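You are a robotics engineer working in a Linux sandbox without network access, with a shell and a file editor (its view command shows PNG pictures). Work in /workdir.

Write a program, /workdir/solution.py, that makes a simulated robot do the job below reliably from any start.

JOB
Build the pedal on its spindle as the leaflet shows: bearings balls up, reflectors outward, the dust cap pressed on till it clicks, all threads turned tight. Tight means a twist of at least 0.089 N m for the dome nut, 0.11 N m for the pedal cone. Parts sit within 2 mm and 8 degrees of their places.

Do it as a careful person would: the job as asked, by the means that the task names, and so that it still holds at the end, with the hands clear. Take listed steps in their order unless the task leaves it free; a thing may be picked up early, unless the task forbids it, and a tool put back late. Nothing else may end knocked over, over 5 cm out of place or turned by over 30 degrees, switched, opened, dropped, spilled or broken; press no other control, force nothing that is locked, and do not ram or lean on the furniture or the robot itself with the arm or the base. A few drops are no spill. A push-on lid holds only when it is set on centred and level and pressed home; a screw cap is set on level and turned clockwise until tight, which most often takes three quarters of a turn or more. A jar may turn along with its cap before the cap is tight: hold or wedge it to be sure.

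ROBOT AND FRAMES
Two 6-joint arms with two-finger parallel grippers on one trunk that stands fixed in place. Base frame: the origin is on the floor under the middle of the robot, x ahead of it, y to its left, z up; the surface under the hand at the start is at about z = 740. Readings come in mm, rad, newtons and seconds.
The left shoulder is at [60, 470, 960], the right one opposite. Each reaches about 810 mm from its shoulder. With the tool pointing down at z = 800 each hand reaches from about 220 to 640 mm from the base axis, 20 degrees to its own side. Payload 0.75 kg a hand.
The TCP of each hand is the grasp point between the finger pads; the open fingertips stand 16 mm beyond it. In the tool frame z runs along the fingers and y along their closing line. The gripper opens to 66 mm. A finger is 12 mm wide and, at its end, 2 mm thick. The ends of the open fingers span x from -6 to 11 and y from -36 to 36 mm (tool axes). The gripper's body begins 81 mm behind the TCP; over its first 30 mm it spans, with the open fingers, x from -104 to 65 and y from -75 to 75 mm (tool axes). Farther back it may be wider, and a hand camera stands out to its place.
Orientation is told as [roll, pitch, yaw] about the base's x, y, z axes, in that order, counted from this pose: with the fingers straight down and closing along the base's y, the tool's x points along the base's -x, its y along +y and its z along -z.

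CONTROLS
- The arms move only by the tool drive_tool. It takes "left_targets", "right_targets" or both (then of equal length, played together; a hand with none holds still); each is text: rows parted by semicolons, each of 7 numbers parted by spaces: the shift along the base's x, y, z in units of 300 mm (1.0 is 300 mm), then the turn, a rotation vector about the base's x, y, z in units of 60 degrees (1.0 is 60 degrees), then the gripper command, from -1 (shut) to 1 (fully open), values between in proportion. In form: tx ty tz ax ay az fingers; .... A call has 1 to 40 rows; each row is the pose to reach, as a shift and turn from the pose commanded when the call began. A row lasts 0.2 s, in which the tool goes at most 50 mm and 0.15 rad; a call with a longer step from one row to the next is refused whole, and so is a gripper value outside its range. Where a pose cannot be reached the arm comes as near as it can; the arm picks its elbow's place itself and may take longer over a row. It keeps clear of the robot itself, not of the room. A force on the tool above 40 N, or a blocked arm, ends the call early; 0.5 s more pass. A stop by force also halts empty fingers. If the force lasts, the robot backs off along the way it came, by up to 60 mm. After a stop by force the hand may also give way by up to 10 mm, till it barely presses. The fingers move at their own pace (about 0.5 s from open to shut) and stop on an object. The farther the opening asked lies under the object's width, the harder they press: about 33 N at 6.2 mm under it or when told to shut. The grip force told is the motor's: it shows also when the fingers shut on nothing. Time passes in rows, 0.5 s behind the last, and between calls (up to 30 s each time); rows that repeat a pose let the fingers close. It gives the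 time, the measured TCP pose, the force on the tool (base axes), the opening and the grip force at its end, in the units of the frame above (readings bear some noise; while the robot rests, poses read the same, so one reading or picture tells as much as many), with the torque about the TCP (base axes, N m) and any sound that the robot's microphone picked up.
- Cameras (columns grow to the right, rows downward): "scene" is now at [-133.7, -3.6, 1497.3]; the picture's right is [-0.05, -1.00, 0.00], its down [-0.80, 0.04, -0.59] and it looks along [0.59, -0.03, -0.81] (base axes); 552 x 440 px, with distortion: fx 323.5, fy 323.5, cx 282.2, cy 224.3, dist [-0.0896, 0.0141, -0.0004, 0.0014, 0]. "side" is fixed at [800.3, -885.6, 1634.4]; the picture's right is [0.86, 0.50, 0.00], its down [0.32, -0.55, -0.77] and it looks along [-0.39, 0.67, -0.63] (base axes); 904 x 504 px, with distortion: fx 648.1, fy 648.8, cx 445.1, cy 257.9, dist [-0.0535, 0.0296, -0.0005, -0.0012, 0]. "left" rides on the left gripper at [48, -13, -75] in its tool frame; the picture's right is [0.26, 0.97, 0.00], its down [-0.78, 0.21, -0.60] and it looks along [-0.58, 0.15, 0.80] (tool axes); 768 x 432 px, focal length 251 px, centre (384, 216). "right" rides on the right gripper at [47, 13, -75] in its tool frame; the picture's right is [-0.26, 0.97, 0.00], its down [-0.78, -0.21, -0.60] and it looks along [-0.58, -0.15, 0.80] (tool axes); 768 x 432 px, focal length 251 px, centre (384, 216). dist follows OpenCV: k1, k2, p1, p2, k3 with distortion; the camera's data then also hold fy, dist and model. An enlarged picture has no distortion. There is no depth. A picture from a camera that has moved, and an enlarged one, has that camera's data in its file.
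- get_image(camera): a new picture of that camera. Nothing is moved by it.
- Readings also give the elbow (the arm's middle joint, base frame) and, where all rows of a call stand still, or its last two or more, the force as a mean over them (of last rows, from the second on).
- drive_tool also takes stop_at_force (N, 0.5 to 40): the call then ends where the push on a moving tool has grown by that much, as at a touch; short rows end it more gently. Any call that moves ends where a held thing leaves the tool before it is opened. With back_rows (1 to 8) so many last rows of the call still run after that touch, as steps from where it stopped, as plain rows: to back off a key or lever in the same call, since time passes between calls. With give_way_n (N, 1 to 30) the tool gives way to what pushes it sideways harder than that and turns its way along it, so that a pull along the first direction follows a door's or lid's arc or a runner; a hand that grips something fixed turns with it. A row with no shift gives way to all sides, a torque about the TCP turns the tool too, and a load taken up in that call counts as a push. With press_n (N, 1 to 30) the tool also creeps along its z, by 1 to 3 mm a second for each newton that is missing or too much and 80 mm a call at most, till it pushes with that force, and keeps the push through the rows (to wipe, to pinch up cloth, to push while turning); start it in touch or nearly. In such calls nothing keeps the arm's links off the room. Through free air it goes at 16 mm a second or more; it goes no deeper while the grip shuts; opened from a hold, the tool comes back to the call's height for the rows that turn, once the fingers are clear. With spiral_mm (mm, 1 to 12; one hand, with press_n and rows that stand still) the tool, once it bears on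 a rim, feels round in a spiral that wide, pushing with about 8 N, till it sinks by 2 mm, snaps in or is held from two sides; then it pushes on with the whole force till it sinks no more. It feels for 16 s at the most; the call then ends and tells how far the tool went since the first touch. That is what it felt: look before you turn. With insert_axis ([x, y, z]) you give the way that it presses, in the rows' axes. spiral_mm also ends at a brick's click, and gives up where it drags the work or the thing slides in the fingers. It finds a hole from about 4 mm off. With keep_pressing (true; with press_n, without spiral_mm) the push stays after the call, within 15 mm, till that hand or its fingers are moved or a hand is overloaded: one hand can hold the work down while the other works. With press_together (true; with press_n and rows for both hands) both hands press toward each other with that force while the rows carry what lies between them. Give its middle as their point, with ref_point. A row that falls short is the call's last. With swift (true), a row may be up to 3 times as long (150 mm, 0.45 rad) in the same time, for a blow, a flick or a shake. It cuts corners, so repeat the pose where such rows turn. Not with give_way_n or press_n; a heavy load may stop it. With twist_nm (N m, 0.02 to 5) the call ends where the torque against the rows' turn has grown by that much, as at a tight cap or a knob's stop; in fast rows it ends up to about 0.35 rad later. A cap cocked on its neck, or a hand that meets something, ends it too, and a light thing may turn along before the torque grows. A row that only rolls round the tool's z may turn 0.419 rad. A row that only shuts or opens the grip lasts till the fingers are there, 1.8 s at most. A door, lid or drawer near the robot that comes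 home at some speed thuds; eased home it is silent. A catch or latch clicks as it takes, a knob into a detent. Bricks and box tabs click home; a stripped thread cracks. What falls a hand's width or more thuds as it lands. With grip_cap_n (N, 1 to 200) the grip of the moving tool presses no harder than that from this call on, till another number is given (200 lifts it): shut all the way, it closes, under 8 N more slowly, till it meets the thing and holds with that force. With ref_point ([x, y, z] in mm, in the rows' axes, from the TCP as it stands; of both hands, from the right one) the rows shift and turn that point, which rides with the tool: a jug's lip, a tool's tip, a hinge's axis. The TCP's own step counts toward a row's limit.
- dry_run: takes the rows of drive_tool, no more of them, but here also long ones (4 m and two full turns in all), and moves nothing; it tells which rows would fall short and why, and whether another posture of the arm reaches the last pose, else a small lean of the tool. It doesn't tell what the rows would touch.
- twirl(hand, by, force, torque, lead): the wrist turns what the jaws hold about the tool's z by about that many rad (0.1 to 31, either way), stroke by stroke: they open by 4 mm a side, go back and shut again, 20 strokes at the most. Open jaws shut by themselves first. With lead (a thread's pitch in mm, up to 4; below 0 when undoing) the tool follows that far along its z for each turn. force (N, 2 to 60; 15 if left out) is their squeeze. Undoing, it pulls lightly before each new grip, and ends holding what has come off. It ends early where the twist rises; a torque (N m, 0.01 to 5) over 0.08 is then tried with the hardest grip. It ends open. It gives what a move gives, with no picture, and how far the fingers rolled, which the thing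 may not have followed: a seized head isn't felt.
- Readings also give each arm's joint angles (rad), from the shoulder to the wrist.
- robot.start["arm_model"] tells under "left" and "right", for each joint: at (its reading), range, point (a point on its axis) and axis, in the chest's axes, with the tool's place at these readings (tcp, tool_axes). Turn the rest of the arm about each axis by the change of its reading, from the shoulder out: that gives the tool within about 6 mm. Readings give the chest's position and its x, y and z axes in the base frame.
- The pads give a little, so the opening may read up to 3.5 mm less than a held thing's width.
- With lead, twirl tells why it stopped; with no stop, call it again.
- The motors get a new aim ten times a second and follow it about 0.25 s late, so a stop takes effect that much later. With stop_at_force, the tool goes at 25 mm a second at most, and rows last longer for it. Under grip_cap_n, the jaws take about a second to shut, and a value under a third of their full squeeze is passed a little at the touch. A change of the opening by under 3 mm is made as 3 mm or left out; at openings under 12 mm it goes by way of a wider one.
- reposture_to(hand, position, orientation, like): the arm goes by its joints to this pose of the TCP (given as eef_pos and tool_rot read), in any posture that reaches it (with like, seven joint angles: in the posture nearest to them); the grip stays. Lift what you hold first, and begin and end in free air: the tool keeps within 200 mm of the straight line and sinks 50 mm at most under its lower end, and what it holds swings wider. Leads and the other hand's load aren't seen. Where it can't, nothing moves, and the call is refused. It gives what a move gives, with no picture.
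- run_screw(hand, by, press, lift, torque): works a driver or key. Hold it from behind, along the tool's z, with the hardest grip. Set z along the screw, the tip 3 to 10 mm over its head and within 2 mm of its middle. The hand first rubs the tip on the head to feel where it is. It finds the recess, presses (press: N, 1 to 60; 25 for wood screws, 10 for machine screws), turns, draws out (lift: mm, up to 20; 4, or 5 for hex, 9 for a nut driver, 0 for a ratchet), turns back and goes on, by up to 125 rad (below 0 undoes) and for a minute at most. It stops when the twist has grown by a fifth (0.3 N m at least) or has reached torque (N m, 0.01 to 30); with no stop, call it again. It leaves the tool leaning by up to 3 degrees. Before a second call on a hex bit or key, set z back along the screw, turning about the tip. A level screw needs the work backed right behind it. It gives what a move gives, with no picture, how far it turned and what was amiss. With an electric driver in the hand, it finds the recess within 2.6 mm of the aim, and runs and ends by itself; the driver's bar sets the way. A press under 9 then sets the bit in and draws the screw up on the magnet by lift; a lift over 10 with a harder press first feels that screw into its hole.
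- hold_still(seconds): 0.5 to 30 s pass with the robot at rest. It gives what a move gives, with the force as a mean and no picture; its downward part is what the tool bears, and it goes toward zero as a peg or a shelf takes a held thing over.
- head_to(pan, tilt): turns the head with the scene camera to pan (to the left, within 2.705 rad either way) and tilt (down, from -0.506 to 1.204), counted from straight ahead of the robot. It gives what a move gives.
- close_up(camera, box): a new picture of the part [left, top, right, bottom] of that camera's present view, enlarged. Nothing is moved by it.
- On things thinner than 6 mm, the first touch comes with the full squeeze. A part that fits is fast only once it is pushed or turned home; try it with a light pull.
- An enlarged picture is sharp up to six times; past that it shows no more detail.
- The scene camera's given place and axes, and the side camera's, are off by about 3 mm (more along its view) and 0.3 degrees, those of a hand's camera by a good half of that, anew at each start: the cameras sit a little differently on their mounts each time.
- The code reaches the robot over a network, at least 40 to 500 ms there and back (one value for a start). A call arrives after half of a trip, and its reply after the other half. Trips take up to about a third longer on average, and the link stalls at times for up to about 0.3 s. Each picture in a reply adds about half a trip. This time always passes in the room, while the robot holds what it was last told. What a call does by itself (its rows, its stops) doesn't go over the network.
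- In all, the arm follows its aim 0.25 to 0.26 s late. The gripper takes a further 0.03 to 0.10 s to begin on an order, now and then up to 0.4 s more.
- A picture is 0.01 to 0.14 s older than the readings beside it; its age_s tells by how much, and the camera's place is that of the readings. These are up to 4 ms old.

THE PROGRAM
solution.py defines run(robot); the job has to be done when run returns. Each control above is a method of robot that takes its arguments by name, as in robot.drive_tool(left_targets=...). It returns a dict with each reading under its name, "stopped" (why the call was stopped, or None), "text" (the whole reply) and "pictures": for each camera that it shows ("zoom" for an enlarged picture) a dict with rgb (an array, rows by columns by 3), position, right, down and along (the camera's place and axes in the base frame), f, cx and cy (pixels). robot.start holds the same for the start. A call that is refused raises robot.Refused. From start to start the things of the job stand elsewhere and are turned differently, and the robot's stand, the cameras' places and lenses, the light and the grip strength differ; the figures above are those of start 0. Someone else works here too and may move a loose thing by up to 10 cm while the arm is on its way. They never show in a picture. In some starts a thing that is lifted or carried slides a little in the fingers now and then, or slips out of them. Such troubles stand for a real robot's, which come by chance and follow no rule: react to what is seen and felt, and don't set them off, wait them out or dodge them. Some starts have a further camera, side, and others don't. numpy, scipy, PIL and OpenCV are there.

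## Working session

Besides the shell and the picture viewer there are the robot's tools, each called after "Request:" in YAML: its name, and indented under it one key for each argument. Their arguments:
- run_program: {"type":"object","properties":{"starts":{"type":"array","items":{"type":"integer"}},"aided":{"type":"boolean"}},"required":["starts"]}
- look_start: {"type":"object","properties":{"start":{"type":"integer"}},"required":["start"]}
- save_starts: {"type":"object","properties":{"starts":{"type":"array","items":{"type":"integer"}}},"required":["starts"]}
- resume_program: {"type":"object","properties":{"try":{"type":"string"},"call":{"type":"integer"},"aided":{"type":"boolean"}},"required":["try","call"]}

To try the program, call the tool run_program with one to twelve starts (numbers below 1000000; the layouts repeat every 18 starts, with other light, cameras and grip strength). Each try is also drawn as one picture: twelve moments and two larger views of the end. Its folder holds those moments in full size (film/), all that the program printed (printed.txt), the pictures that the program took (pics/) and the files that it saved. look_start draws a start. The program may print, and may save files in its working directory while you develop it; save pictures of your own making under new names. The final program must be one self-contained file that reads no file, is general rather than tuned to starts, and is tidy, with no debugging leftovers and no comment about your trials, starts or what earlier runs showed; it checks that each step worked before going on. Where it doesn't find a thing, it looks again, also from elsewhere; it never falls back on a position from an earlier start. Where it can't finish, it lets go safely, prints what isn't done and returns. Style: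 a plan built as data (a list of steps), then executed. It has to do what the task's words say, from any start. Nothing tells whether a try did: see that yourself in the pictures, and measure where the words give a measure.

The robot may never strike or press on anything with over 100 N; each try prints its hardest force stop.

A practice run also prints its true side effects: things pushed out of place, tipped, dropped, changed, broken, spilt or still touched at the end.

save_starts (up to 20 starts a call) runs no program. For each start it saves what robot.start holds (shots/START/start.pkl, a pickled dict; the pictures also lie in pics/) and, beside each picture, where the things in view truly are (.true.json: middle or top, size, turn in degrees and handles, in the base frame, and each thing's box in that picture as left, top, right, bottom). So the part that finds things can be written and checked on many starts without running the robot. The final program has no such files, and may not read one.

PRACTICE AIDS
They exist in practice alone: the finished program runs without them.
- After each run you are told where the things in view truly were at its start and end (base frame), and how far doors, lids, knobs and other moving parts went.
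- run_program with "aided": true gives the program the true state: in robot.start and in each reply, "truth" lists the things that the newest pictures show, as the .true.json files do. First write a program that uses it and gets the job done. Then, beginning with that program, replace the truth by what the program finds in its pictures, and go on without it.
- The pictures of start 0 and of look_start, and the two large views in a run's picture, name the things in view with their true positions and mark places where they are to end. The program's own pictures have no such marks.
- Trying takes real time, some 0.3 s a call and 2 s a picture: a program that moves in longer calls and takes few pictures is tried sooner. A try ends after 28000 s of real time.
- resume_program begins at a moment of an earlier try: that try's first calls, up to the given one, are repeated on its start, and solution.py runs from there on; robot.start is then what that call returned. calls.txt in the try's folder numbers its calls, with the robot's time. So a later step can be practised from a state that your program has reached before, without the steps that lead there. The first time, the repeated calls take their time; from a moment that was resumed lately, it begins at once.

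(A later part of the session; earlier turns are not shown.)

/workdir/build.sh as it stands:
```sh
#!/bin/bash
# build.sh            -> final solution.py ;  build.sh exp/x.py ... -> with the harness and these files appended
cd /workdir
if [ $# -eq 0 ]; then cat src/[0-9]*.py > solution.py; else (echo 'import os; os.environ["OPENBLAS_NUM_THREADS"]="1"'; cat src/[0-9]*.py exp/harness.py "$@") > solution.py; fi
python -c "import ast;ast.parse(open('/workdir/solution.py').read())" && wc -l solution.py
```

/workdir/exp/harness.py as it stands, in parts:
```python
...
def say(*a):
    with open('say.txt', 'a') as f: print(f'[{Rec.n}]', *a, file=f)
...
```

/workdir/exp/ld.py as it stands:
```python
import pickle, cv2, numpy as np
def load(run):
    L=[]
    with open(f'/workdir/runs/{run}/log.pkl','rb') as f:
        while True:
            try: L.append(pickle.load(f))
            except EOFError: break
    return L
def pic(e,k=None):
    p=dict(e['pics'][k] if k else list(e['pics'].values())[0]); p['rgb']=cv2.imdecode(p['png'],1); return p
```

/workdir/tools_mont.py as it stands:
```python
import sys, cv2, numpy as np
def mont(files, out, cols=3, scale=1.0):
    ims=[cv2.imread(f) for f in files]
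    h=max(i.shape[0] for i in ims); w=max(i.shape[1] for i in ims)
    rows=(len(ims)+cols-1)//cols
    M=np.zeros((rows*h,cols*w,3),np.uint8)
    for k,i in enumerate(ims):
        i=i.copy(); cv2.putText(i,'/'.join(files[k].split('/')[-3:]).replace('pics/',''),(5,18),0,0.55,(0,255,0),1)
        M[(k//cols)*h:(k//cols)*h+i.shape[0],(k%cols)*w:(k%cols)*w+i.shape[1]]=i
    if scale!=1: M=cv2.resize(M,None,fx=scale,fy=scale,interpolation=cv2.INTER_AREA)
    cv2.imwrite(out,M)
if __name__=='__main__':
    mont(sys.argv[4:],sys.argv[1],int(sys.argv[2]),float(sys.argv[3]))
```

Request:
run_program:
  starts: [37,38,39,40,41,42,43,44,45,46,47,48]
  aided: true

```text
start 37: the program ran to its end; ended at 41 s after 35 calls; force stops 0; side effects: none; picture: runs/011_start37/film.png
truly, at the start (base frame, mm): pedal spindle middle [522.0, -14.0, 805.0], turned -58.0 degrees; blue seal middle [370.0, -141.0, 758.0], turned -102.0 degrees; pedal bearing middle [358.0, -197.0, 760.0], turned -102.0 degrees; studded end plate middle [642.0, 215.0, 785.0], turned -9.0 degrees; pedal barrel middle [528.0, 149.0, 782.0], turned -177.0 degrees; rubber tread block middle [509.0, 237.0, 782.0], turned 75.0 degrees; amber reflector middle [457.0, -298.0, 779.0], turned -102.0 degrees; rubber tread block middle [473.0, 177.0, 782.0], turned -170.0 degrees; amber reflector middle [447.0, -345.0, 779.0], turned -102.0 degrees; outer end plate middle [479.0, 298.0, 762.0], turned -104.0 degrees; pedal washer middle [346.0, -255.0, 759.0], turned -102.0 degrees; pedal washer middle [335.0, -309.0, 759.0], turned -102.0 degrees; pedal bearing middle [405.0, -262.0, 760.0], turned -102.0 degrees; dome nut middle [456.0, -229.0, 756.0], turned 90.0 degrees; dome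 nut middle [400.0, -203.0, 756.0], turned -46.0 degrees; pedal cone middle [310.0, -201.0, 744.0], turned -75.0 degrees
truly, at the end (base frame, mm): pedal spindle middle [522.0, -14.0, 805.0], turned -58.0 degrees; blue seal middle [370.0, -141.0, 758.0], turned -102.0 degrees; pedal bearing middle [358.0, -197.0, 760.0], turned -102.0 degrees; studded end plate middle [642.0, 215.0, 785.0], turned -9.0 degrees; pedal barrel middle [528.0, 149.0, 782.0], turned -177.0 degrees; rubber tread block middle [509.0, 237.0, 782.0], turned 75.0 degrees; amber reflector middle [457.0, -298.0, 779.0], turned -102.0 degrees; rubber tread block middle [473.0, 177.0, 782.0], turned -170.0 degrees; amber reflector middle [447.0, -345.0, 779.0], turned -102.0 degrees; outer end plate middle [479.0, 298.0, 762.0], turned -104.0 degrees; pedal washer middle [346.0, -255.0, 759.0], turned -102.0 degrees; pedal washer middle [335.0, -309.0, 759.0], turned -102.0 degrees; pedal bearing middle [405.0, -262.0, 760.0], turned -102.0 degrees; dome nut middle [456.0, -229.0, 756.0], turned 90.0 degrees; dome nut middle [400.0, -203.0, 756.0], turned -46.0 degrees; pedal cone middle [310.0, -201.0, 744.0], turned -75.0 degrees

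start 38: the program ran to its end; ended at 47 s after 35 calls; force stops 0; side effects: none; picture: runs/011_start38/film.png
truly, at the start (base frame, mm): pedal spindle middle [525.0, -39.0, 805.0], turned 69.0 degrees; blue seal middle [378.0, -158.0, 758.0], turned -101.0 degrees; pedal bearing middle [367.0, -214.0, 760.0], turned -101.0 degrees; studded end plate middle [614.0, 316.0, 791.0], turned 103.0 degrees; pedal barrel middle [532.0, 225.0, 782.0], turned -135.0 degrees; rubber tread block middle [571.0, 128.0, 782.0], turned 143.0 degrees; amber reflector middle [467.0, -315.0, 779.0], turned -101.0 degrees; rubber tread block middle [527.0, 164.0, 782.0], turned -44.0 degrees; amber reflector middle [458.0, -362.0, 779.0], turned -101.0 degrees; outer end plate middle [503.0, 286.0, 762.0], turned -106.0 degrees; pedal washer middle [356.0, -273.0, 759.0], turned -101.0 degrees; pedal washer middle [346.0, -327.0, 759.0], turned -101.0 degrees; pedal bearing middle [415.0, -279.0, 760.0], turned -101.0 degrees; dome nut middle [461.0, -233.0, 756.0], turned 105.0 degrees; dome nut middle [493.0, -278.0, 756.0], turned 17.0 degrees; pedal cone middle [301.0, -326.0, 750.0], turned 81.0 degrees
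truly, at the end (base frame, mm): pedal spindle middle [525.0, -39.0, 805.0], turned 69.0 degrees; blue seal middle [378.0, -158.0, 758.0], turned -101.0 degrees; pedal bearing middle [367.0, -214.0, 760.0], turned -101.0 degrees; studded end plate middle [614.0, 316.0, 791.0], turned 103.0 degrees; pedal barrel middle [532.0, 225.0, 782.0], turned -135.0 degrees; rubber tread block middle [571.0, 128.0, 782.0], turned 143.0 degrees; amber reflector middle [467.0, -315.0, 779.0], turned -101.0 degrees; rubber tread block middle [527.0, 164.0, 782.0], turned -44.0 degrees; amber reflector middle [458.0, -362.0, 779.0], turned -101.0 degrees; outer end plate middle [503.0, 286.0, 762.0], turned -106.0 degrees; pedal washer middle [356.0, -273.0, 759.0], turned -101.0 degrees; pedal washer middle [346.0, -327.0, 759.0], turned -101.0 degrees; pedal bearing middle [415.0, -279.0, 760.0], turned -101.0 degrees; dome nut middle [461.0, -233.0, 756.0], turned 105.0 degrees; dome nut middle [493.0, -278.0, 756.0], turned 17.0 degrees; pedal cone middle [301.0, -326.0, 750.0], turned 81.0 degrees

start 39: the program ran to its end; ended at 40 s after 35 calls; force stops 0; side effects: none; picture: runs/011_start39/film.png
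truly, at the start (base frame, mm): pedal spindle middle [457.0, -59.0, 805.0], turned 179.0 degrees; blue seal middle [443.0, -171.0, 758.0], turned -83.0 degrees; pedal bearing middle [450.0, -228.0, 760.0], turned -83.0 degrees; studded end plate middle [610.0, 89.0, 780.0], turned 79.0 degrees; pedal barrel middle [408.0, 196.0, 782.0], turned -152.0 degrees; rubber tread block middle [476.0, 241.0, 782.0], turned -8.0 degrees; amber reflector middle [576.0, -293.0, 779.0], turned -83.0 degrees; rubber tread block middle [465.0, 166.0, 782.0], turned -40.0 degrees; amber reflector middle [582.0, -340.0, 779.0], turned -83.0 degrees; outer end plate middle [384.0, 292.0, 762.0], turned -81.0 degrees; pedal washer middle [458.0, -287.0, 759.0], turned -83.0 degrees; pedal washer middle [464.0, -342.0, 759.0], turned -83.0 degrees; pedal bearing middle [515.0, -275.0, 760.0], turned -83.0 degrees; dome nut middle [510.0, -185.0, 756.0], turned 15.0 degrees; dome nut middle [545.0, -262.0, 756.0], turned -175.0 degrees; pedal cone middle [512.0, -393.0, 744.0], turned -77.0 degrees
truly, at the end (base frame, mm): pedal spindle middle [457.0, -59.0, 805.0], turned 179.0 degrees; blue seal middle [443.0, -171.0, 758.0], turned -83.0 degrees; pedal bearing middle [450.0, -228.0, 760.0], turned -83.0 degrees; studded end plate middle [610.0, 89.0, 780.0], turned 79.0 degrees; pedal barrel middle [408.0, 196.0, 782.0], turned -152.0 degrees; rubber tread block middle [476.0, 241.0, 782.0], turned -8.0 degrees; amber reflector middle [576.0, -293.0, 779.0], turned -83.0 degrees; rubber tread block middle [465.0, 166.0, 782.0], turned -40.0 degrees; amber reflector middle [582.0, -340.0, 779.0], turned -83.0 degrees; outer end plate middle [384.0, 292.0, 762.0], turned -81.0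 degrees; pedal washer middle [458.0, -287.0, 759.0], turned -83.0 degrees; pedal washer middle [464.0, -342.0, 759.0], turned -83.0 degrees; pedal bearing middle [515.0, -275.0, 760.0], turned -83.0 degrees; dome nut middle [510.0, -185.0, 756.0], turned 15.0 degrees; dome nut middle [545.0, -262.0, 756.0], turned -175.0 degrees; pedal cone middle [512.0, -393.0, 744.0], turned -77.0 degrees

start 40: the program ran to its end; ended at 40 s after 35 calls; force stops 0; side effects: none; picture: runs/011_start40/film.png
truly, at the start (base frame, mm): pedal spindle middle [434.0, -35.0, 805.0], turned 154.0 degrees; blue seal middle [324.0, -164.0, 758.0], turned -88.0 degrees; pedal bearing middle [326.0, -221.0, 760.0], turned -88.0 degrees; studded end plate middle [518.0, 292.0, 785.0], turned 149.0 degrees; pedal barrel middle [387.0, 261.0, 782.0], turned 116.0 degrees; rubber tread block middle [377.0, 174.0, 782.0], turned -156.0 degrees; amber reflector middle [446.0, -296.0, 779.0], turned -88.0 degrees; rubber tread block middle [334.0, 132.0, 782.0], turned -90.0 degrees; amber reflector middle [448.0, -344.0, 779.0], turned -88.0 degrees; outer end plate middle [335.0, 289.0, 762.0], turned -90.0 degrees; pedal washer middle [328.0, -281.0, 759.0], turned -88.0 degrees; pedal washer middle [330.0, -336.0, 759.0], turned -88.0 degrees; pedal bearing middle [387.0, -274.0, 760.0], turned -88.0 degrees; dome nut middle [460.0, -244.0, 756.0], turned 164.0 degrees; dome nut middle [358.0, -178.0, 756.0], turned 33.0 degrees; pedal cone middle [296.0, -386.0, 750.0], turned -67.0 degrees
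truly, at the end (base frame, mm): pedal spindle middle [434.0, -35.0, 805.0], turned 154.0 degrees; blue seal middle [324.0, -164.0, 758.0], turned -88.0 degrees; pedal bearing middle [326.0, -221.0, 760.0], turned -88.0 degrees; studded end plate middle [518.0, 292.0, 785.0], turned 149.0 degrees; pedal barrel middle [387.0, 261.0, 782.0], turned 116.0 degrees; rubber tread block middle [377.0, 174.0, 782.0], turned -156.0 degrees; amber reflector middle [446.0, -296.0, 779.0], turned -88.0 degrees; rubber tread block middle [334.0, 132.0, 782.0], turned -90.0 degrees; amber reflector middle [448.0, -344.0, 779.0], turned -88.0 degrees; outer end plate middle [335.0, 289.0, 762.0], turned -90.0 degrees; pedal washer middle [328.0, -281.0, 759.0], turned -88.0 degrees; pedal washer middle [330.0, -336.0, 759.0], turned -88.0 degrees; pedal bearing middle [387.0, -274.0, 760.0], turned -88.0 degrees; dome nut middle [460.0, -244.0, 756.0], turned 164.0 degrees; dome nut middle [358.0, -178.0, 756.0], turned 33.0 degrees; pedal cone middle [296.0, -386.0, 750.0], turned -67.0 degrees

start 41: the program ran to its end; ended at 45 s after 35 calls; force stops 0; side effects: none; picture: runs/011_start41/film.png
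truly, at the start (base frame, mm): pedal spindle middle [477.0, 121.0, 805.0], turned -22.0 degrees; blue seal middle [467.0, -68.0, 758.0], turned -77.0 degrees; pedal bearing middle [480.0, -123.0, 760.0], turned -77.0 degrees; studded end plate middle [584.0, 470.0, 785.0], turned 47.0 degrees; pedal barrel middle [491.0, 278.0, 782.0], turned 11.0 degrees; rubber tread block middle [499.0, 322.0, 782.0], turned -117.0 degrees; amber reflector middle [612.0, -175.0, 779.0], turned -77.0 degrees; rubber tread block middle [464.0, 371.0, 782.0], turned 103.0 degrees; amber reflector middle [623.0, -221.0, 779.0], turned -77.0 degrees; outer end plate middle [411.0, 428.0, 762.0], turned -81.0 degrees; pedal washer middle [494.0, -182.0, 759.0], turned -77.0 degrees; pedal washer middle [506.0, -235.0, 759.0], turned -77.0 degrees; pedal bearing middle [550.0, -163.0, 760.0], turned -77.0 degrees; dome nut middle [579.0, -138.0, 756.0], turned -100.0 degrees; dome nut middle [522.0, -92.0, 756.0], turned 27.0 degrees; pedal cone middle [608.0, -269.0, 750.0], turned 7.0 degrees
truly, at the end (base frame, mm): pedal spindle middle [477.0, 121.0, 805.0], turned -22.0 degrees; blue seal middle [467.0, -68.0, 758.0], turned -77.0 degrees; pedal bearing middle [480.0, -123.0, 760.0], turned -77.0 degrees; studded end plate middle [584.0, 470.0, 785.0], turned 47.0 degrees; pedal barrel middle [491.0, 278.0, 782.0], turned 11.0 degrees; rubber tread block middle [499.0, 322.0, 782.0], turned -117.0 degrees; amber reflector middle [612.0, -175.0, 779.0], turned -77.0 degrees; rubber tread block middle [464.0, 371.0, 782.0], turned 103.0 degrees; amber reflector middle [623.0, -221.0, 779.0], turned -77.0 degrees; outer end plate middle [411.0, 428.0, 762.0], turned -81.0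 degrees; pedal washer middle [494.0, -182.0, 759.0], turned -77.0 degrees; pedal washer middle [506.0, -235.0, 759.0], turned -77.0 degrees; pedal bearing middle [550.0, -163.0, 760.0], turned -77.0 degrees; dome nut middle [579.0, -138.0, 756.0], turned -100.0 degrees; dome nut middle [522.0, -92.0, 756.0], turned 27.0 degrees; pedal cone middle [608.0, -269.0, 750.0], turned 7.0 degrees

start 42: the program ran to its end; ended at 43 s after 35 calls; force stops 0; side effects: none; picture: runs/011_start42/film.png
truly, at the start (base frame, mm): pedal spindle middle [469.0, -23.0, 805.0], turned 22.0 degrees; blue seal middle [376.0, -185.0, 758.0], turned -89.0 degrees; pedal bearing middle [376.0, -242.0, 760.0], turned -89.0 degrees; studded end plate middle [485.0, 101.0, 789.0], turned -153.0 degrees; pedal barrel middle [466.0, 161.0, 782.0], turned 123.0 degrees; rubber tread block middle [375.0, 148.0, 782.0], turned 156.0 degrees; amber reflector middle [494.0, -321.0, 779.0], turned -89.0 degrees; rubber tread block middle [406.0, 104.0, 782.0], turned -94.0 degrees; amber reflector middle [495.0, -369.0, 779.0], turned -89.0 degrees; outer end plate middle [388.0, 269.0, 762.0], turned -89.0 degrees; pedal washer middle [377.0, -302.0, 759.0], turned -89.0 degrees; pedal washer middle [377.0, -357.0, 759.0], turned -89.0 degrees; pedal bearing middle [436.0, -297.0, 760.0], turned -89.0 degrees; dome nut middle [460.0, -211.0, 756.0], turned -135.0 degrees; dome nut middle [499.0, -191.0, 756.0], turned -31.0 degrees; pedal cone middle [338.0, -392.0, 750.0], turned 84.0 degrees
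truly, at the end (base frame, mm): pedal spindle middle [469.0, -23.0, 805.0], turned 22.0 degrees; blue seal middle [376.0, -185.0, 758.0], turned -89.0 degrees; pedal bearing middle [376.0, -242.0, 760.0], turned -89.0 degrees; studded end plate middle [485.0, 101.0, 789.0], turned -153.0 degrees; pedal barrel middle [466.0, 161.0, 782.0], turned 123.0 degrees; rubber tread block middle [375.0, 148.0, 782.0], turned 156.0 degrees; amber reflector middle [494.0, -321.0, 779.0], turned -89.0 degrees; rubber tread block middle [406.0, 104.0, 782.0], turned -94.0 degrees; amber reflector middle [495.0, -369.0, 779.0], turned -89.0 degrees; outer end plate middle [388.0, 269.0, 762.0], turned -89.0 degrees; pedal washer middle [377.0, -302.0, 759.0], turned -89.0 degrees; pedal washer middle [377.0, -357.0, 759.0], turned -89.0 degrees; pedal bearing middle [436.0, -297.0, 760.0], turned -89.0 degrees; dome nut middle [460.0, -211.0, 756.0], turned -135.0 degrees; dome nut middle [499.0, -191.0, 756.0], turned -31.0 degrees; pedal cone middle [338.0, -392.0, 750.0], turned 84.0 degrees

start 43: the program ran to its end; ended at 41 s after 35 calls; force stops 0; side effects: none; picture: runs/011_start43/film.png
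truly, at the start (base frame, mm): pedal spindle middle [443.0, 10.0, 805.0], turned -102.0 degrees; blue seal middle [403.0, -135.0, 758.0], turned -87.0 degrees; pedal bearing middle [406.0, -192.0, 760.0], turned -87.0 degrees; studded end plate middle [605.0, 296.0, 749.0], turned -80.0 degrees; pedal barrel middle [453.0, 211.0, 782.0], turned 36.0 degrees; rubber tread block middle [450.0, 271.0, 782.0], turned -88.0 degrees; amber reflector middle [526.0, -266.0, 779.0], turned -87.0 degrees; rubber tread block middle [447.0, 159.0, 782.0], turned 27.0 degrees; amber reflector middle [529.0, -314.0, 779.0], turned -87.0 degrees; outer end plate middle [400.0, 314.0, 762.0], turned -90.0 degrees; pedal washer middle [408.0, -252.0, 759.0], turned -87.0 degrees; pedal washer middle [411.0, -307.0, 759.0], turned -87.0 degrees; pedal bearing middle [467.0, -244.0, 760.0], turned -87.0 degrees; dome nut middle [521.0, -227.0, 756.0], turned -28.0 degrees; dome nut middle [470.0, -126.0, 756.0], turned -26.0 degrees; pedal cone middle [546.0, -354.0, 749.0], turned -13.0 degrees
truly, at the end (base frame, mm): pedal spindle middle [443.0, 10.0, 805.0], turned -102.0 degrees; blue seal middle [403.0, -135.0, 758.0], turned -87.0 degrees; pedal bearing middle [406.0, -192.0, 760.0], turned -87.0 degrees; studded end plate middle [605.0, 296.0, 749.0], turned -80.0 degrees; pedal barrel middle [453.0, 211.0, 782.0], turned 36.0 degrees; rubber tread block middle [450.0, 271.0, 782.0], turned -88.0 degrees; amber reflector middle [526.0, -266.0, 779.0], turned -87.0 degrees; rubber tread block middle [447.0, 159.0, 782.0], turned 27.0 degrees; amber reflector middle [529.0, -314.0, 779.0], turned -87.0 degrees; outer end plate middle [400.0, 314.0, 762.0], turned -90.0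 degrees; pedal washer middle [408.0, -252.0, 759.0], turned -87.0 degrees; pedal washer middle [411.0, -307.0, 759.0], turned -87.0 degrees; pedal bearing middle [467.0, -244.0, 760.0], turned -87.0 degrees; dome nut middle [521.0, -227.0, 756.0], turned -28.0 degrees; dome nut middle [470.0, -126.0, 756.0], turned -26.0 degrees; pedal cone middle [546.0, -354.0, 749.0], turned -13.0 degrees

start 44: the program ran to its end; ended at 64 s after 52 calls; force stops 0; side effects: none; picture: runs/011_start44/film.png
truly, at the start (base frame, mm): pedal spindle middle [393.0, 23.0, 805.0], turned -101.0 degrees; blue seal middle [335.0, -134.0, 758.0], turned -92.0 degrees; pedal bearing middle [333.0, -191.0, 760.0], turned -92.0 degrees; studded end plate middle [523.0, 278.0, 786.0], turned 175.0 degrees; pedal barrel middle [418.0, 232.0, 782.0], turned 46.0 degrees; rubber tread block middle [438.0, 171.0, 782.0], turned 5.0 degrees; amber reflector middle [448.0, -274.0, 779.0], turned -92.0 degrees; rubber tread block middle [393.0, 158.0, 782.0], turned 126.0 degrees; amber reflector middle [447.0, -322.0, 779.0], turned -92.0 degrees; outer end plate middle [356.0, 318.0, 762.0], turned -91.0 degrees; pedal washer middle [332.0, -251.0, 759.0], turned -92.0 degrees; pedal washer middle [330.0, -306.0, 759.0], turned -92.0 degrees; pedal bearing middle [391.0, -248.0, 760.0], turned -92.0 degrees; dome nut middle [395.0, -196.0, 756.0], turned -52.0 degrees; dome nut middle [437.0, -137.0, 756.0], turned -90.0 degrees; pedal cone middle [497.0, -366.0, 744.0], turned 104.0 degrees
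truly, at the end (base frame, mm): pedal spindle middle [393.0, 23.0, 805.0], turned -101.0 degrees; blue seal middle [335.0, -134.0, 758.0], turned -92.0 degrees; pedal bearing middle [333.0, -191.0, 760.0], turned -92.0 degrees; studded end plate middle [523.0, 278.0, 786.0], turned 175.0 degrees; pedal barrel middle [418.0, 232.0, 782.0], turned 46.0 degrees; rubber tread block middle [438.0, 171.0, 782.0], turned 5.0 degrees; amber reflector middle [448.0, -274.0, 779.0], turned -92.0 degrees; rubber tread block middle [393.0, 158.0, 782.0], turned 126.0 degrees; amber reflector middle [447.0, -322.0, 779.0], turned -92.0 degrees; outer end plate middle [356.0, 318.0, 762.0], turned -91.0 degrees; pedal washer middle [332.0, -251.0, 759.0], turned -92.0 degrees; pedal washer middle [330.0, -306.0, 759.0], turned -92.0 degrees; pedal bearing middle [391.0, -248.0, 760.0], turned -92.0 degrees; dome nut middle [395.0, -196.0, 756.0], turned -52.0 degrees; dome nut middle [437.0, -137.0, 756.0], turned -90.0 degrees; pedal cone middle [497.0, -366.0, 744.0], turned 104.0 degrees

start 45: the program ran to its end; ended at 78 s after 52 calls; force stops 0; side effects: none; picture: runs/011_start45/film.png
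truly, at the start (base frame, mm): pedal spindle middle [426.0, -55.0, 805.0], turned -82.0 degrees; blue seal middle [415.0, -218.0, 758.0], turned -87.0 degrees; pedal bearing middle [418.0, -275.0, 760.0], turned -87.0 degrees; studded end plate middle [609.0, 245.0, 791.0], turned 147.0 degrees; pedal barrel middle [531.0, 97.0, 782.0], turned 73.0 degrees; rubber tread block middle [465.0, 154.0, 782.0], turned 87.0 degrees; amber reflector middle [539.0, -348.0, 779.0], turned -87.0 degrees; rubber tread block middle [560.0, 151.0, 782.0], turned 74.0 degrees; amber reflector middle [542.0, -396.0, 779.0], turned -87.0 degrees; outer end plate middle [469.0, 243.0, 762.0], turned -93.0 degrees; pedal washer middle [422.0, -335.0, 759.0], turned -87.0 degrees; pedal washer middle [425.0, -390.0, 759.0], turned -87.0 degrees; pedal bearing middle [480.0, -326.0, 760.0], turned -87.0 degrees; dome nut middle [459.0, -233.0, 756.0], turned 115.0 degrees; dome nut middle [477.0, -265.0, 756.0], turned -87.0 degrees; pedal cone middle [422.0, -440.0, 750.0], turned -68.0 degrees
truly, at the end (base frame, mm): pedal spindle middle [426.0, -55.0, 805.0], turned -82.0 degrees; blue seal middle [415.0, -218.0, 758.0], turned -87.0 degrees; pedal bearing middle [418.0, -275.0, 760.0], turned -87.0 degrees; studded end plate middle [609.0, 245.0, 791.0], turned 147.0 degrees; pedal barrel middle [531.0, 97.0, 782.0], turned 73.0 degrees; rubber tread block middle [465.0, 154.0, 782.0], turned 87.0 degrees; amber reflector middle [539.0, -348.0, 779.0], turned -87.0 degrees; rubber tread block middle [560.0, 151.0, 782.0], turned 74.0 degrees; amber reflector middle [542.0, -396.0, 779.0], turned -87.0 degrees; outer end plate middle [469.0, 243.0, 762.0], turned -93.0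 degrees; pedal washer middle [422.0, -335.0, 759.0], turned -87.0 degrees; pedal washer middle [425.0, -390.0, 759.0], turned -87.0 degrees; pedal bearing middle [480.0, -326.0, 760.0], turned -87.0 degrees; dome nut middle [459.0, -233.0, 756.0], turned 115.0 degrees; dome nut middle [477.0, -265.0, 756.0], turned -87.0 degrees; pedal cone middle [422.0, -440.0, 750.0], turned -68.0 degrees

start 46: the program ran to its end; ended at 78 s after 52 calls; force stops 0; side effects: none; picture: runs/011_start46/film.png
truly, at the start (base frame, mm): pedal spindle middle [436.0, 25.0, 805.0], turned -171.0 degrees; blue seal middle [356.0, -117.0, 758.0], turned -90.0 degrees; pedal bearing middle [356.0, -174.0, 760.0], turned -90.0 degrees; studded end plate middle [526.0, 374.0, 788.0], turned -23.0 degrees; pedal barrel middle [452.0, 294.0, 782.0], turned 147.0 degrees; rubber tread block middle [378.0, 271.0, 782.0], turned 97.0 degrees; amber reflector middle [473.0, -254.0, 779.0], turned -90.0 degrees; rubber tread block middle [429.0, 225.0, 782.0], turned 36.0 degrees; amber reflector middle [473.0, -302.0, 779.0], turned -90.0 degrees; outer end plate middle [368.0, 360.0, 762.0], turned -83.0 degrees; pedal washer middle [356.0, -234.0, 759.0], turned -90.0 degrees; pedal washer middle [356.0, -289.0, 759.0], turned -90.0 degrees; pedal bearing middle [415.0, -229.0, 760.0], turned -90.0 degrees; dome nut middle [462.0, -111.0, 756.0], turned -48.0 degrees; dome nut middle [415.0, -167.0, 756.0], turned -90.0 degrees; pedal cone middle [426.0, -297.0, 753.0], turned 16.0 degrees
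truly, at the end (base frame, mm): pedal spindle middle [436.0, 25.0, 805.0], turned -171.0 degrees; blue seal middle [356.0, -117.0, 758.0], turned -90.0 degrees; pedal bearing middle [356.0, -174.0, 760.0], turned -90.0 degrees; studded end plate middle [526.0, 374.0, 788.0], turned -23.0 degrees; pedal barrel middle [452.0, 294.0, 782.0], turned 147.0 degrees; rubber tread block middle [378.0, 271.0, 782.0], turned 97.0 degrees; amber reflector middle [473.0, -254.0, 779.0], turned -90.0 degrees; rubber tread block middle [429.0, 225.0, 782.0], turned 36.0 degrees; amber reflector middle [473.0, -302.0, 779.0], turned -90.0 degrees; outer end plate middle [368.0, 360.0, 762.0], turned -83.0 degrees; pedal washer middle [356.0, -234.0, 759.0], turned -90.0 degrees; pedal washer middle [356.0, -289.0, 759.0], turned -90.0 degrees; pedal bearing middle [415.0, -229.0, 760.0], turned -90.0 degrees; dome nut middle [462.0, -111.0, 756.0], turned -48.0 degrees; dome nut middle [415.0, -167.0, 756.0], turned -90.0 degrees; pedal cone middle [426.0, -297.0, 753.0], turned 16.0 degrees

start 47: the program ran to its end; ended at 37 s after 35 calls; force stops 0; side effects: none; picture: runs/011_start47/film.png
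truly, at the start (base frame, mm): pedal spindle middle [419.0, 78.0, 805.0], turned 149.0 degrees; blue seal middle [334.0, -64.0, 758.0], turned -92.0 degrees; pedal bearing middle [332.0, -120.0, 760.0], turned -92.0 degrees; studded end plate middle [557.0, 352.0, 780.0], turned 87.0 degrees; pedal barrel middle [483.0, 234.0, 782.0], turned 73.0 degrees; rubber tread block middle [426.0, 345.0, 782.0], turned -78.0 degrees; amber reflector middle [446.0, -205.0, 779.0], turned -92.0 degrees; rubber tread block middle [415.0, 233.0, 782.0], turned 4.0 degrees; amber reflector middle [444.0, -253.0, 779.0], turned -92.0 degrees; outer end plate middle [373.0, 380.0, 762.0], turned -92.0 degrees; pedal washer middle [330.0, -180.0, 759.0], turned -92.0 degrees; pedal washer middle [328.0, -235.0, 759.0], turned -92.0 degrees; pedal bearing middle [389.0, -178.0, 760.0], turned -92.0 degrees; dome nut middle [467.0, -112.0, 756.0], turned -75.0 degrees; dome nut middle [406.0, -129.0, 756.0], turned 63.0 degrees; pedal cone middle [338.0, -286.0, 750.0], turned -4.0 degrees
truly, at the end (base frame, mm): pedal spindle middle [419.0, 78.0, 805.0], turned 149.0 degrees; blue seal middle [334.0, -64.0, 758.0], turned -92.0 degrees; pedal bearing middle [332.0, -120.0, 760.0], turned -92.0 degrees; studded end plate middle [557.0, 352.0, 780.0], turned 87.0 degrees; pedal barrel middle [483.0, 234.0, 782.0], turned 73.0 degrees; rubber tread block middle [426.0, 345.0, 782.0], turned -78.0 degrees; amber reflector middle [446.0, -205.0, 779.0], turned -92.0 degrees; rubber tread block middle [415.0, 233.0, 782.0], turned 4.0 degrees; amber reflector middle [444.0, -253.0, 779.0], turned -92.0 degrees; outer end plate middle [373.0, 380.0, 762.0], turned -92.0 degrees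; pedal washer middle [330.0, -180.0, 759.0], turned -92.0 degrees; pedal washer middle [328.0, -235.0, 759.0], turned -92.0 degrees; pedal bearing middle [389.0, -178.0, 760.0], turned -92.0 degrees; dome nut middle [467.0, -112.0, 756.0], turned -75.0 degrees; dome nut middle [406.0, -129.0, 756.0], turned 63.0 degrees; pedal cone middle [338.0, -286.0, 750.0], turned -4.0 degrees

start 48: the program ran to its end; ended at 58 s after 52 calls; force stops 0; side effects: none; picture: runs/011_start48/film.png
truly, at the start (base frame, mm): pedal spindle middle [366.0, 28.0, 805.0], turned -125.0 degrees; blue seal middle [351.0, -124.0, 758.0], turned -81.0 degrees; pedal bearing middle [361.0, -181.0, 760.0], turned -81.0 degrees; studded end plate middle [446.0, 395.0, 780.0], turned 9.0 degrees; pedal barrel middle [348.0, 189.0, 782.0], turned -112.0 degrees; rubber tread block middle [305.0, 232.0, 782.0], turned -113.0 degrees; amber reflector middle [489.0, -241.0, 779.0], turned -81.0 degrees; rubber tread block middle [353.0, 268.0, 782.0], turned -137.0 degrees; amber reflector middle [497.0, -288.0, 779.0], turned -81.0 degrees; outer end plate middle [262.0, 332.0, 762.0], turned -62.0 degrees; pedal washer middle [370.0, -240.0, 759.0], turned -81.0 degrees; pedal washer middle [379.0, -294.0, 759.0], turned -81.0 degrees; pedal bearing middle [428.0, -225.0, 760.0], turned -81.0 degrees; dome nut middle [435.0, -117.0, 756.0], turned 47.0 degrees; dome nut middle [408.0, -184.0, 756.0], turned 96.0 degrees; pedal cone middle [340.0, -334.0, 744.0], turned -59.0 degrees
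truly, at the end (base frame, mm): pedal spindle middle [366.0, 28.0, 805.0], turned -125.0 degrees; blue seal middle [351.0, -124.0, 758.0], turned -81.0 degrees; pedal bearing middle [361.0, -181.0, 760.0], turned -81.0 degrees; studded end plate middle [446.0, 395.0, 780.0], turned 9.0 degrees; pedal barrel middle [348.0, 189.0, 782.0], turned -112.0 degrees; rubber tread block middle [305.0, 232.0, 782.0], turned -113.0 degrees; amber reflector middle [489.0, -241.0, 779.0], turned -81.0 degrees; rubber tread block middle [353.0, 268.0, 782.0], turned -137.0 degrees; amber reflector middle [497.0, -288.0, 779.0], turned -81.0 degrees; outer end plate middle [262.0, 332.0, 762.0], turned -62.0 degrees; pedal washer middle [370.0, -240.0, 759.0], turned -81.0 degrees; pedal washer middle [379.0, -294.0, 759.0], turned -81.0 degrees; pedal bearing middle [428.0, -225.0, 760.0], turned -81.0 degrees; dome nut middle [435.0, -117.0, 756.0], turned 47.0 degrees; dome nut middle [408.0, -184.0, 756.0], turned 96.0 degrees; pedal cone middle [340.0, -334.0, 744.0], turned -59.0 degrees
```

```bash
cd /workdir/exp; python - <<'EOF'
from dev import *
for r in sorted(glob.glob('../runs/011*')):
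    L=load(os.path.basename(r)); print(r,round(L[-1]['real']),round(L[-1]['cpu']),time.ctime(os.path.getmtime(r+'/log.pkl')))
EOF
```

```text
../runs/011_start37 33 2 Sun Jan  3 21:11:09 2027
../runs/011_start38 37 2 Sun Jan  3 21:11:13 2027
../runs/011_start39 33 2 Sun Jan  3 21:11:10 2027
../runs/011_start40 32 2 Sun Jan  3 21:11:27 2027
../runs/011_start41 36 2 Sun Jan  3 21:11:11 2027
../runs/011_start42 34 2 Sun Jan  3 21:11:28 2027
../runs/011_start43 33 2 Sun Jan  3 21:11:28 2027
../runs/011_start44 51 2 Sun Jan  3 21:11:10 2027
../runs/011_start45 59 2 Sun Jan  3 21:11:18 2027
../runs/011_start46 59 2 Sun Jan  3 21:11:17 2027
../runs/011_start47 30 2 Sun Jan  3 21:11:25 2027
../runs/011_start48 49 2 Sun Jan  3 21:11:09 2027
```

Request:
run_program:
  starts: [49,50,51,52,53]
  aided: true

```text
start 49: the program ran to its end; ended at 39 s after 35 calls; force stops 0; side effects: none; picture: runs/012_start49/film.png
truly, at the start (base frame, mm): pedal spindle middle [454.0, 6.0, 805.0], turned -137.0 degrees; blue seal middle [372.0, -154.0, 758.0], turned -88.0 degrees; pedal bearing middle [374.0, -211.0, 760.0], turned -88.0 degrees; studded end plate middle [551.0, 288.0, 785.0], turned -144.0 degrees; pedal barrel middle [369.0, 160.0, 782.0], turned 86.0 degrees; rubber tread block middle [432.0, 166.0, 782.0], turned 6.0 degrees; amber reflector middle [493.0, -288.0, 779.0], turned -88.0 degrees; rubber tread block middle [491.0, 162.0, 782.0], turned -2.0 degrees; amber reflector middle [494.0, -336.0, 779.0], turned -88.0 degrees; outer end plate middle [377.0, 300.0, 762.0], turned -88.0 degrees; pedal washer middle [375.0, -271.0, 759.0], turned -88.0 degrees; pedal washer middle [377.0, -326.0, 759.0], turned -88.0 degrees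; pedal bearing middle [434.0, -265.0, 760.0], turned -88.0 degrees; dome nut middle [498.0, -254.0, 756.0], turned 27.0 degrees; dome nut middle [453.0, -218.0, 756.0], turned 127.0 degrees; pedal cone middle [509.0, -392.0, 744.0], turned -31.0 degrees
truly, at the end (base frame, mm): pedal spindle middle [454.0, 6.0, 805.0], turned -137.0 degrees; blue seal middle [372.0, -154.0, 758.0], turned -88.0 degrees; pedal bearing middle [374.0, -211.0, 760.0], turned -88.0 degrees; studded end plate middle [551.0, 288.0, 785.0], turned -144.0 degrees; pedal barrel middle [369.0, 160.0, 782.0], turned 86.0 degrees; rubber tread block middle [432.0, 166.0, 782.0], turned 6.0 degrees; amber reflector middle [493.0, -288.0, 779.0], turned -88.0 degrees; rubber tread block middle [491.0, 162.0, 782.0], turned -2.0 degrees; amber reflector middle [494.0, -336.0, 779.0], turned -88.0 degrees; outer end plate middle [377.0, 300.0, 762.0], turned -88.0 degrees; pedal washer middle [375.0, -271.0, 759.0], turned -88.0 degrees; pedal washer middle [377.0, -326.0, 759.0], turned -88.0 degrees; pedal bearing middle [434.0, -265.0, 760.0], turned -88.0 degrees; dome nut middle [498.0, -254.0, 756.0], turned 27.0 degrees; dome nut middle [453.0, -218.0, 756.0], turned 127.0 degrees; pedal cone middle [509.0, -392.0, 744.0], turned -31.0 degrees

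start 50: the program ran to its end; ended at 40 s after 35 calls; force stops 0; side effects: none; picture: runs/012_start50/film.png
truly, at the start (base frame, mm): pedal spindle middle [483.0, 64.0, 805.0], turned 59.0 degrees; blue seal middle [449.0, -99.0, 758.0], turned -76.0 degrees; pedal bearing middle [463.0, -154.0, 760.0], turned -76.0 degrees; studded end plate middle [511.0, 379.0, 789.0], turned 9.0 degrees; pedal barrel middle [462.0, 285.0, 782.0], turned -100.0 degrees; rubber tread block middle [416.0, 297.0, 782.0], turned -127.0 degrees; amber reflector middle [596.0, -203.0, 779.0], turned -76.0 degrees; rubber tread block middle [378.0, 235.0, 782.0], turned 35.0 degrees; amber reflector middle [607.0, -250.0, 779.0], turned -76.0 degrees; outer end plate middle [356.0, 346.0, 762.0], turned -76.0 degrees; pedal washer middle [477.0, -212.0, 759.0], turned -76.0 degrees; pedal washer middle [491.0, -266.0, 759.0], turned -76.0 degrees; pedal bearing middle [533.0, -193.0, 760.0], turned -76.0 degrees; dome nut middle [501.0, -116.0, 756.0], turned 40.0 degrees; dome nut middle [527.0, -149.0, 756.0], turned 25.0 degrees; pedal cone middle [530.0, -317.0, 744.0], turned 125.0 degrees
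truly, at the end (base frame, mm): pedal spindle middle [483.0, 64.0, 805.0], turned 59.0 degrees; blue seal middle [449.0, -99.0, 758.0], turned -76.0 degrees; pedal bearing middle [463.0, -154.0, 760.0], turned -76.0 degrees; studded end plate middle [511.0, 379.0, 789.0], turned 9.0 degrees; pedal barrel middle [462.0, 285.0, 782.0], turned -100.0 degrees; rubber tread block middle [416.0, 297.0, 782.0], turned -127.0 degrees; amber reflector middle [596.0, -203.0, 779.0], turned -76.0 degrees; rubber tread block middle [378.0, 235.0, 782.0], turned 35.0 degrees; amber reflector middle [607.0, -250.0, 779.0], turned -76.0 degrees; outer end plate middle [356.0, 346.0, 762.0], turned -76.0 degrees; pedal washer middle [477.0, -212.0, 759.0], turned -76.0 degrees; pedal washer middle [491.0, -266.0, 759.0], turned -76.0 degrees; pedal bearing middle [533.0, -193.0, 760.0], turned -76.0 degrees; dome nut middle [501.0, -116.0, 756.0], turned 40.0 degrees; dome nut middle [527.0, -149.0, 756.0], turned 25.0 degrees; pedal cone middle [530.0, -317.0, 744.0], turned 125.0 degrees

start 51: the program ran to its end; ended at 43 s after 35 calls; force stops 0; side effects: none; picture: runs/012_start51/film.png
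truly, at the start (base frame, mm): pedal spindle middle [347.0, 144.0, 805.0], turned 162.0 degrees; blue seal middle [300.0, -7.0, 758.0], turned -83.0 degrees; pedal bearing middle [307.0, -64.0, 760.0], turned -83.0 degrees; studded end plate middle [455.0, 235.0, 749.0], turned -133.0 degrees; pedal barrel middle [314.0, 356.0, 782.0], turned 128.0 degrees; rubber tread block middle [372.0, 407.0, 782.0], turned -64.0 degrees; amber reflector middle [433.0, -129.0, 779.0], turned -83.0 degrees; rubber tread block middle [319.0, 403.0, 782.0], turned 53.0 degrees; amber reflector middle [439.0, -176.0, 779.0], turned -83.0 degrees; outer end plate middle [246.0, 451.0, 762.0], turned -85.0 degrees; pedal washer middle [314.0, -123.0, 759.0], turned -83.0 degrees; pedal washer middle [321.0, -178.0, 759.0], turned -83.0 degrees; pedal bearing middle [372.0, -111.0, 760.0], turned -83.0 degrees; dome nut middle [428.0, 5.0, 756.0], turned 124.0 degrees; dome nut middle [445.0, -80.0, 756.0], turned 59.0 degrees; pedal cone middle [359.0, 19.0, 753.0], turned -177.0 degrees
truly, at the end (base frame, mm): pedal spindle middle [347.0, 144.0, 805.0], turned 162.0 degrees; blue seal middle [300.0, -7.0, 758.0], turned -83.0 degrees; pedal bearing middle [307.0, -64.0, 760.0], turned -83.0 degrees; studded end plate middle [455.0, 235.0, 749.0], turned -133.0 degrees; pedal barrel middle [314.0, 356.0, 782.0], turned 128.0 degrees; rubber tread block middle [372.0, 407.0, 782.0], turned -64.0 degrees; amber reflector middle [433.0, -129.0, 779.0], turned -83.0 degrees; rubber tread block middle [319.0, 403.0, 782.0], turned 53.0 degrees; amber reflector middle [439.0, -176.0, 779.0], turned -83.0 degrees; outer end plate middle [246.0, 451.0, 762.0], turned -85.0 degrees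; pedal washer middle [314.0, -123.0, 759.0], turned -83.0 degrees; pedal washer middle [321.0, -178.0, 759.0], turned -83.0 degrees; pedal bearing middle [372.0, -111.0, 760.0], turned -83.0 degrees; dome nut middle [428.0, 5.0, 756.0], turned 124.0 degrees; dome nut middle [445.0, -80.0, 756.0], turned 59.0 degrees; pedal cone middle [359.0, 19.0, 753.0], turned -177.0 degrees

start 52: the program ran to its end; ended at 40 s after 35 calls; force stops 0; side effects: none; picture: runs/012_start52/film.png
truly, at the start (base frame, mm): pedal spindle middle [390.0, -68.0, 805.0], turned -143.0 degrees; blue seal middle [256.0, -224.0, 758.0], turned -92.0 degrees; pedal bearing middle [254.0, -281.0, 760.0], turned -92.0 degrees; studded end plate middle [435.0, 170.0, 789.0], turned 159.0 degrees; pedal barrel middle [350.0, 194.0, 782.0], turned -119.0 degrees; rubber tread block middle [322.0, 148.0, 782.0], turned -51.0 degrees; amber reflector middle [368.0, -366.0, 779.0], turned -92.0 degrees; rubber tread block middle [420.0, 112.0, 782.0], turned 42.0 degrees; amber reflector middle [366.0, -414.0, 779.0], turned -92.0 degrees; outer end plate middle [308.0, 254.0, 762.0], turned -95.0 degrees; pedal washer middle [252.0, -341.0, 759.0], turned -92.0 degrees; pedal washer middle [249.0, -396.0, 759.0], turned -92.0 degrees; pedal bearing middle [311.0, -339.0, 760.0], turned -92.0 degrees; dome nut middle [324.0, -306.0, 756.0], turned 162.0 degrees; dome nut middle [301.0, -232.0, 756.0], turned -118.0 degrees; pedal cone middle [345.0, -444.0, 753.0], turned 34.0 degrees
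truly, at the end (base frame, mm): pedal spindle middle [390.0, -68.0, 805.0], turned -143.0 degrees; blue seal middle [256.0, -224.0, 758.0], turned -92.0 degrees; pedal bearing middle [254.0, -281.0, 760.0], turned -92.0 degrees; studded end plate middle [435.0, 170.0, 789.0], turned 159.0 degrees; pedal barrel middle [350.0, 194.0, 782.0], turned -119.0 degrees; rubber tread block middle [322.0, 148.0, 782.0], turned -51.0 degrees; amber reflector middle [368.0, -366.0, 779.0], turned -92.0 degrees; rubber tread block middle [420.0, 112.0, 782.0], turned 42.0 degrees; amber reflector middle [366.0, -414.0, 779.0], turned -92.0 degrees; outer end plate middle [308.0, 254.0, 762.0], turned -95.0 degrees; pedal washer middle [252.0, -341.0, 759.0], turned -92.0 degrees; pedal washer middle [249.0, -396.0, 759.0], turned -92.0 degrees; pedal bearing middle [311.0, -339.0, 760.0], turned -92.0 degrees; dome nut middle [324.0, -306.0, 756.0], turned 162.0 degrees; dome nut middle [301.0, -232.0, 756.0], turned -118.0 degrees; pedal cone middle [345.0, -444.0, 753.0], turned 34.0 degrees

start 53: the program ran to its end; ended at 71 s after 52 calls; force stops 0; side effects: none; picture: runs/012_start53/film.png
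truly, at the start (base frame, mm): pedal spindle middle [411.0, 19.0, 805.0], turned -103.0 degrees; blue seal middle [468.0, -122.0, 758.0], turned -78.0 degrees; pedal bearing middle [479.0, -178.0, 760.0], turned -78.0 degrees; studded end plate middle [592.0, 142.0, 780.0], turned 81.0 degrees; pedal barrel middle [403.0, 226.0, 782.0], turned 11.0 degrees; rubber tread block middle [451.0, 260.0, 782.0], turned -109.0 degrees; amber reflector middle [610.0, -233.0, 779.0], turned -78.0 degrees; rubber tread block middle [467.0, 202.0, 782.0], turned 164.0 degrees; amber reflector middle [620.0, -280.0, 779.0], turned -78.0 degrees; outer end plate middle [393.0, 330.0, 762.0], turned -79.0 degrees; pedal washer middle [491.0, -237.0, 759.0], turned -78.0 degrees; pedal washer middle [502.0, -291.0, 759.0], turned -78.0 degrees; pedal bearing middle [548.0, -220.0, 760.0], turned -78.0 degrees; dome nut middle [600.0, -190.0, 756.0], turned 49.0 degrees; dome nut middle [521.0, -129.0, 756.0], turned 49.0 degrees; pedal cone middle [512.0, -334.0, 753.0], turned -125.0 degrees
truly, at the end (base frame, mm): pedal spindle middle [411.0, 19.0, 805.0], turned -103.0 degrees; blue seal middle [468.0, -122.0, 758.0], turned -78.0 degrees; pedal bearing middle [479.0, -178.0, 760.0], turned -78.0 degrees; studded end plate middle [592.0, 142.0, 780.0], turned 81.0 degrees; pedal barrel middle [403.0, 226.0, 782.0], turned 11.0 degrees; rubber tread block middle [451.0, 260.0, 782.0], turned -109.0 degrees; amber reflector middle [610.0, -233.0, 779.0], turned -78.0 degrees; rubber tread block middle [467.0, 202.0, 782.0], turned 164.0 degrees; amber reflector middle [620.0, -280.0, 779.0], turned -78.0 degrees; outer end plate middle [393.0, 330.0, 762.0], turned -79.0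 degrees; pedal washer middle [491.0, -237.0, 759.0], turned -78.0 degrees; pedal washer middle [502.0, -291.0, 759.0], turned -78.0 degrees; pedal bearing middle [548.0, -220.0, 760.0], turned -78.0 degrees; dome nut middle [600.0, -190.0, 756.0], turned 49.0 degrees; dome nut middle [521.0, -129.0, 756.0], turned 49.0 degrees; pedal cone middle [512.0, -334.0, 753.0], turned -125.0 degrees
```

```bash
cd /workdir
python tools_mont.py v/a.png 4 0.85 $(for s in 37 38 39 41 42 43 45 51; do ls runs/01?_start$s/pics/005_zoom.png; done; for s in 38 40 41 45 47 49 51 52; do ls runs/01?_start$s/pics/006_zoom.png; done)
```

```text
(no output)
```

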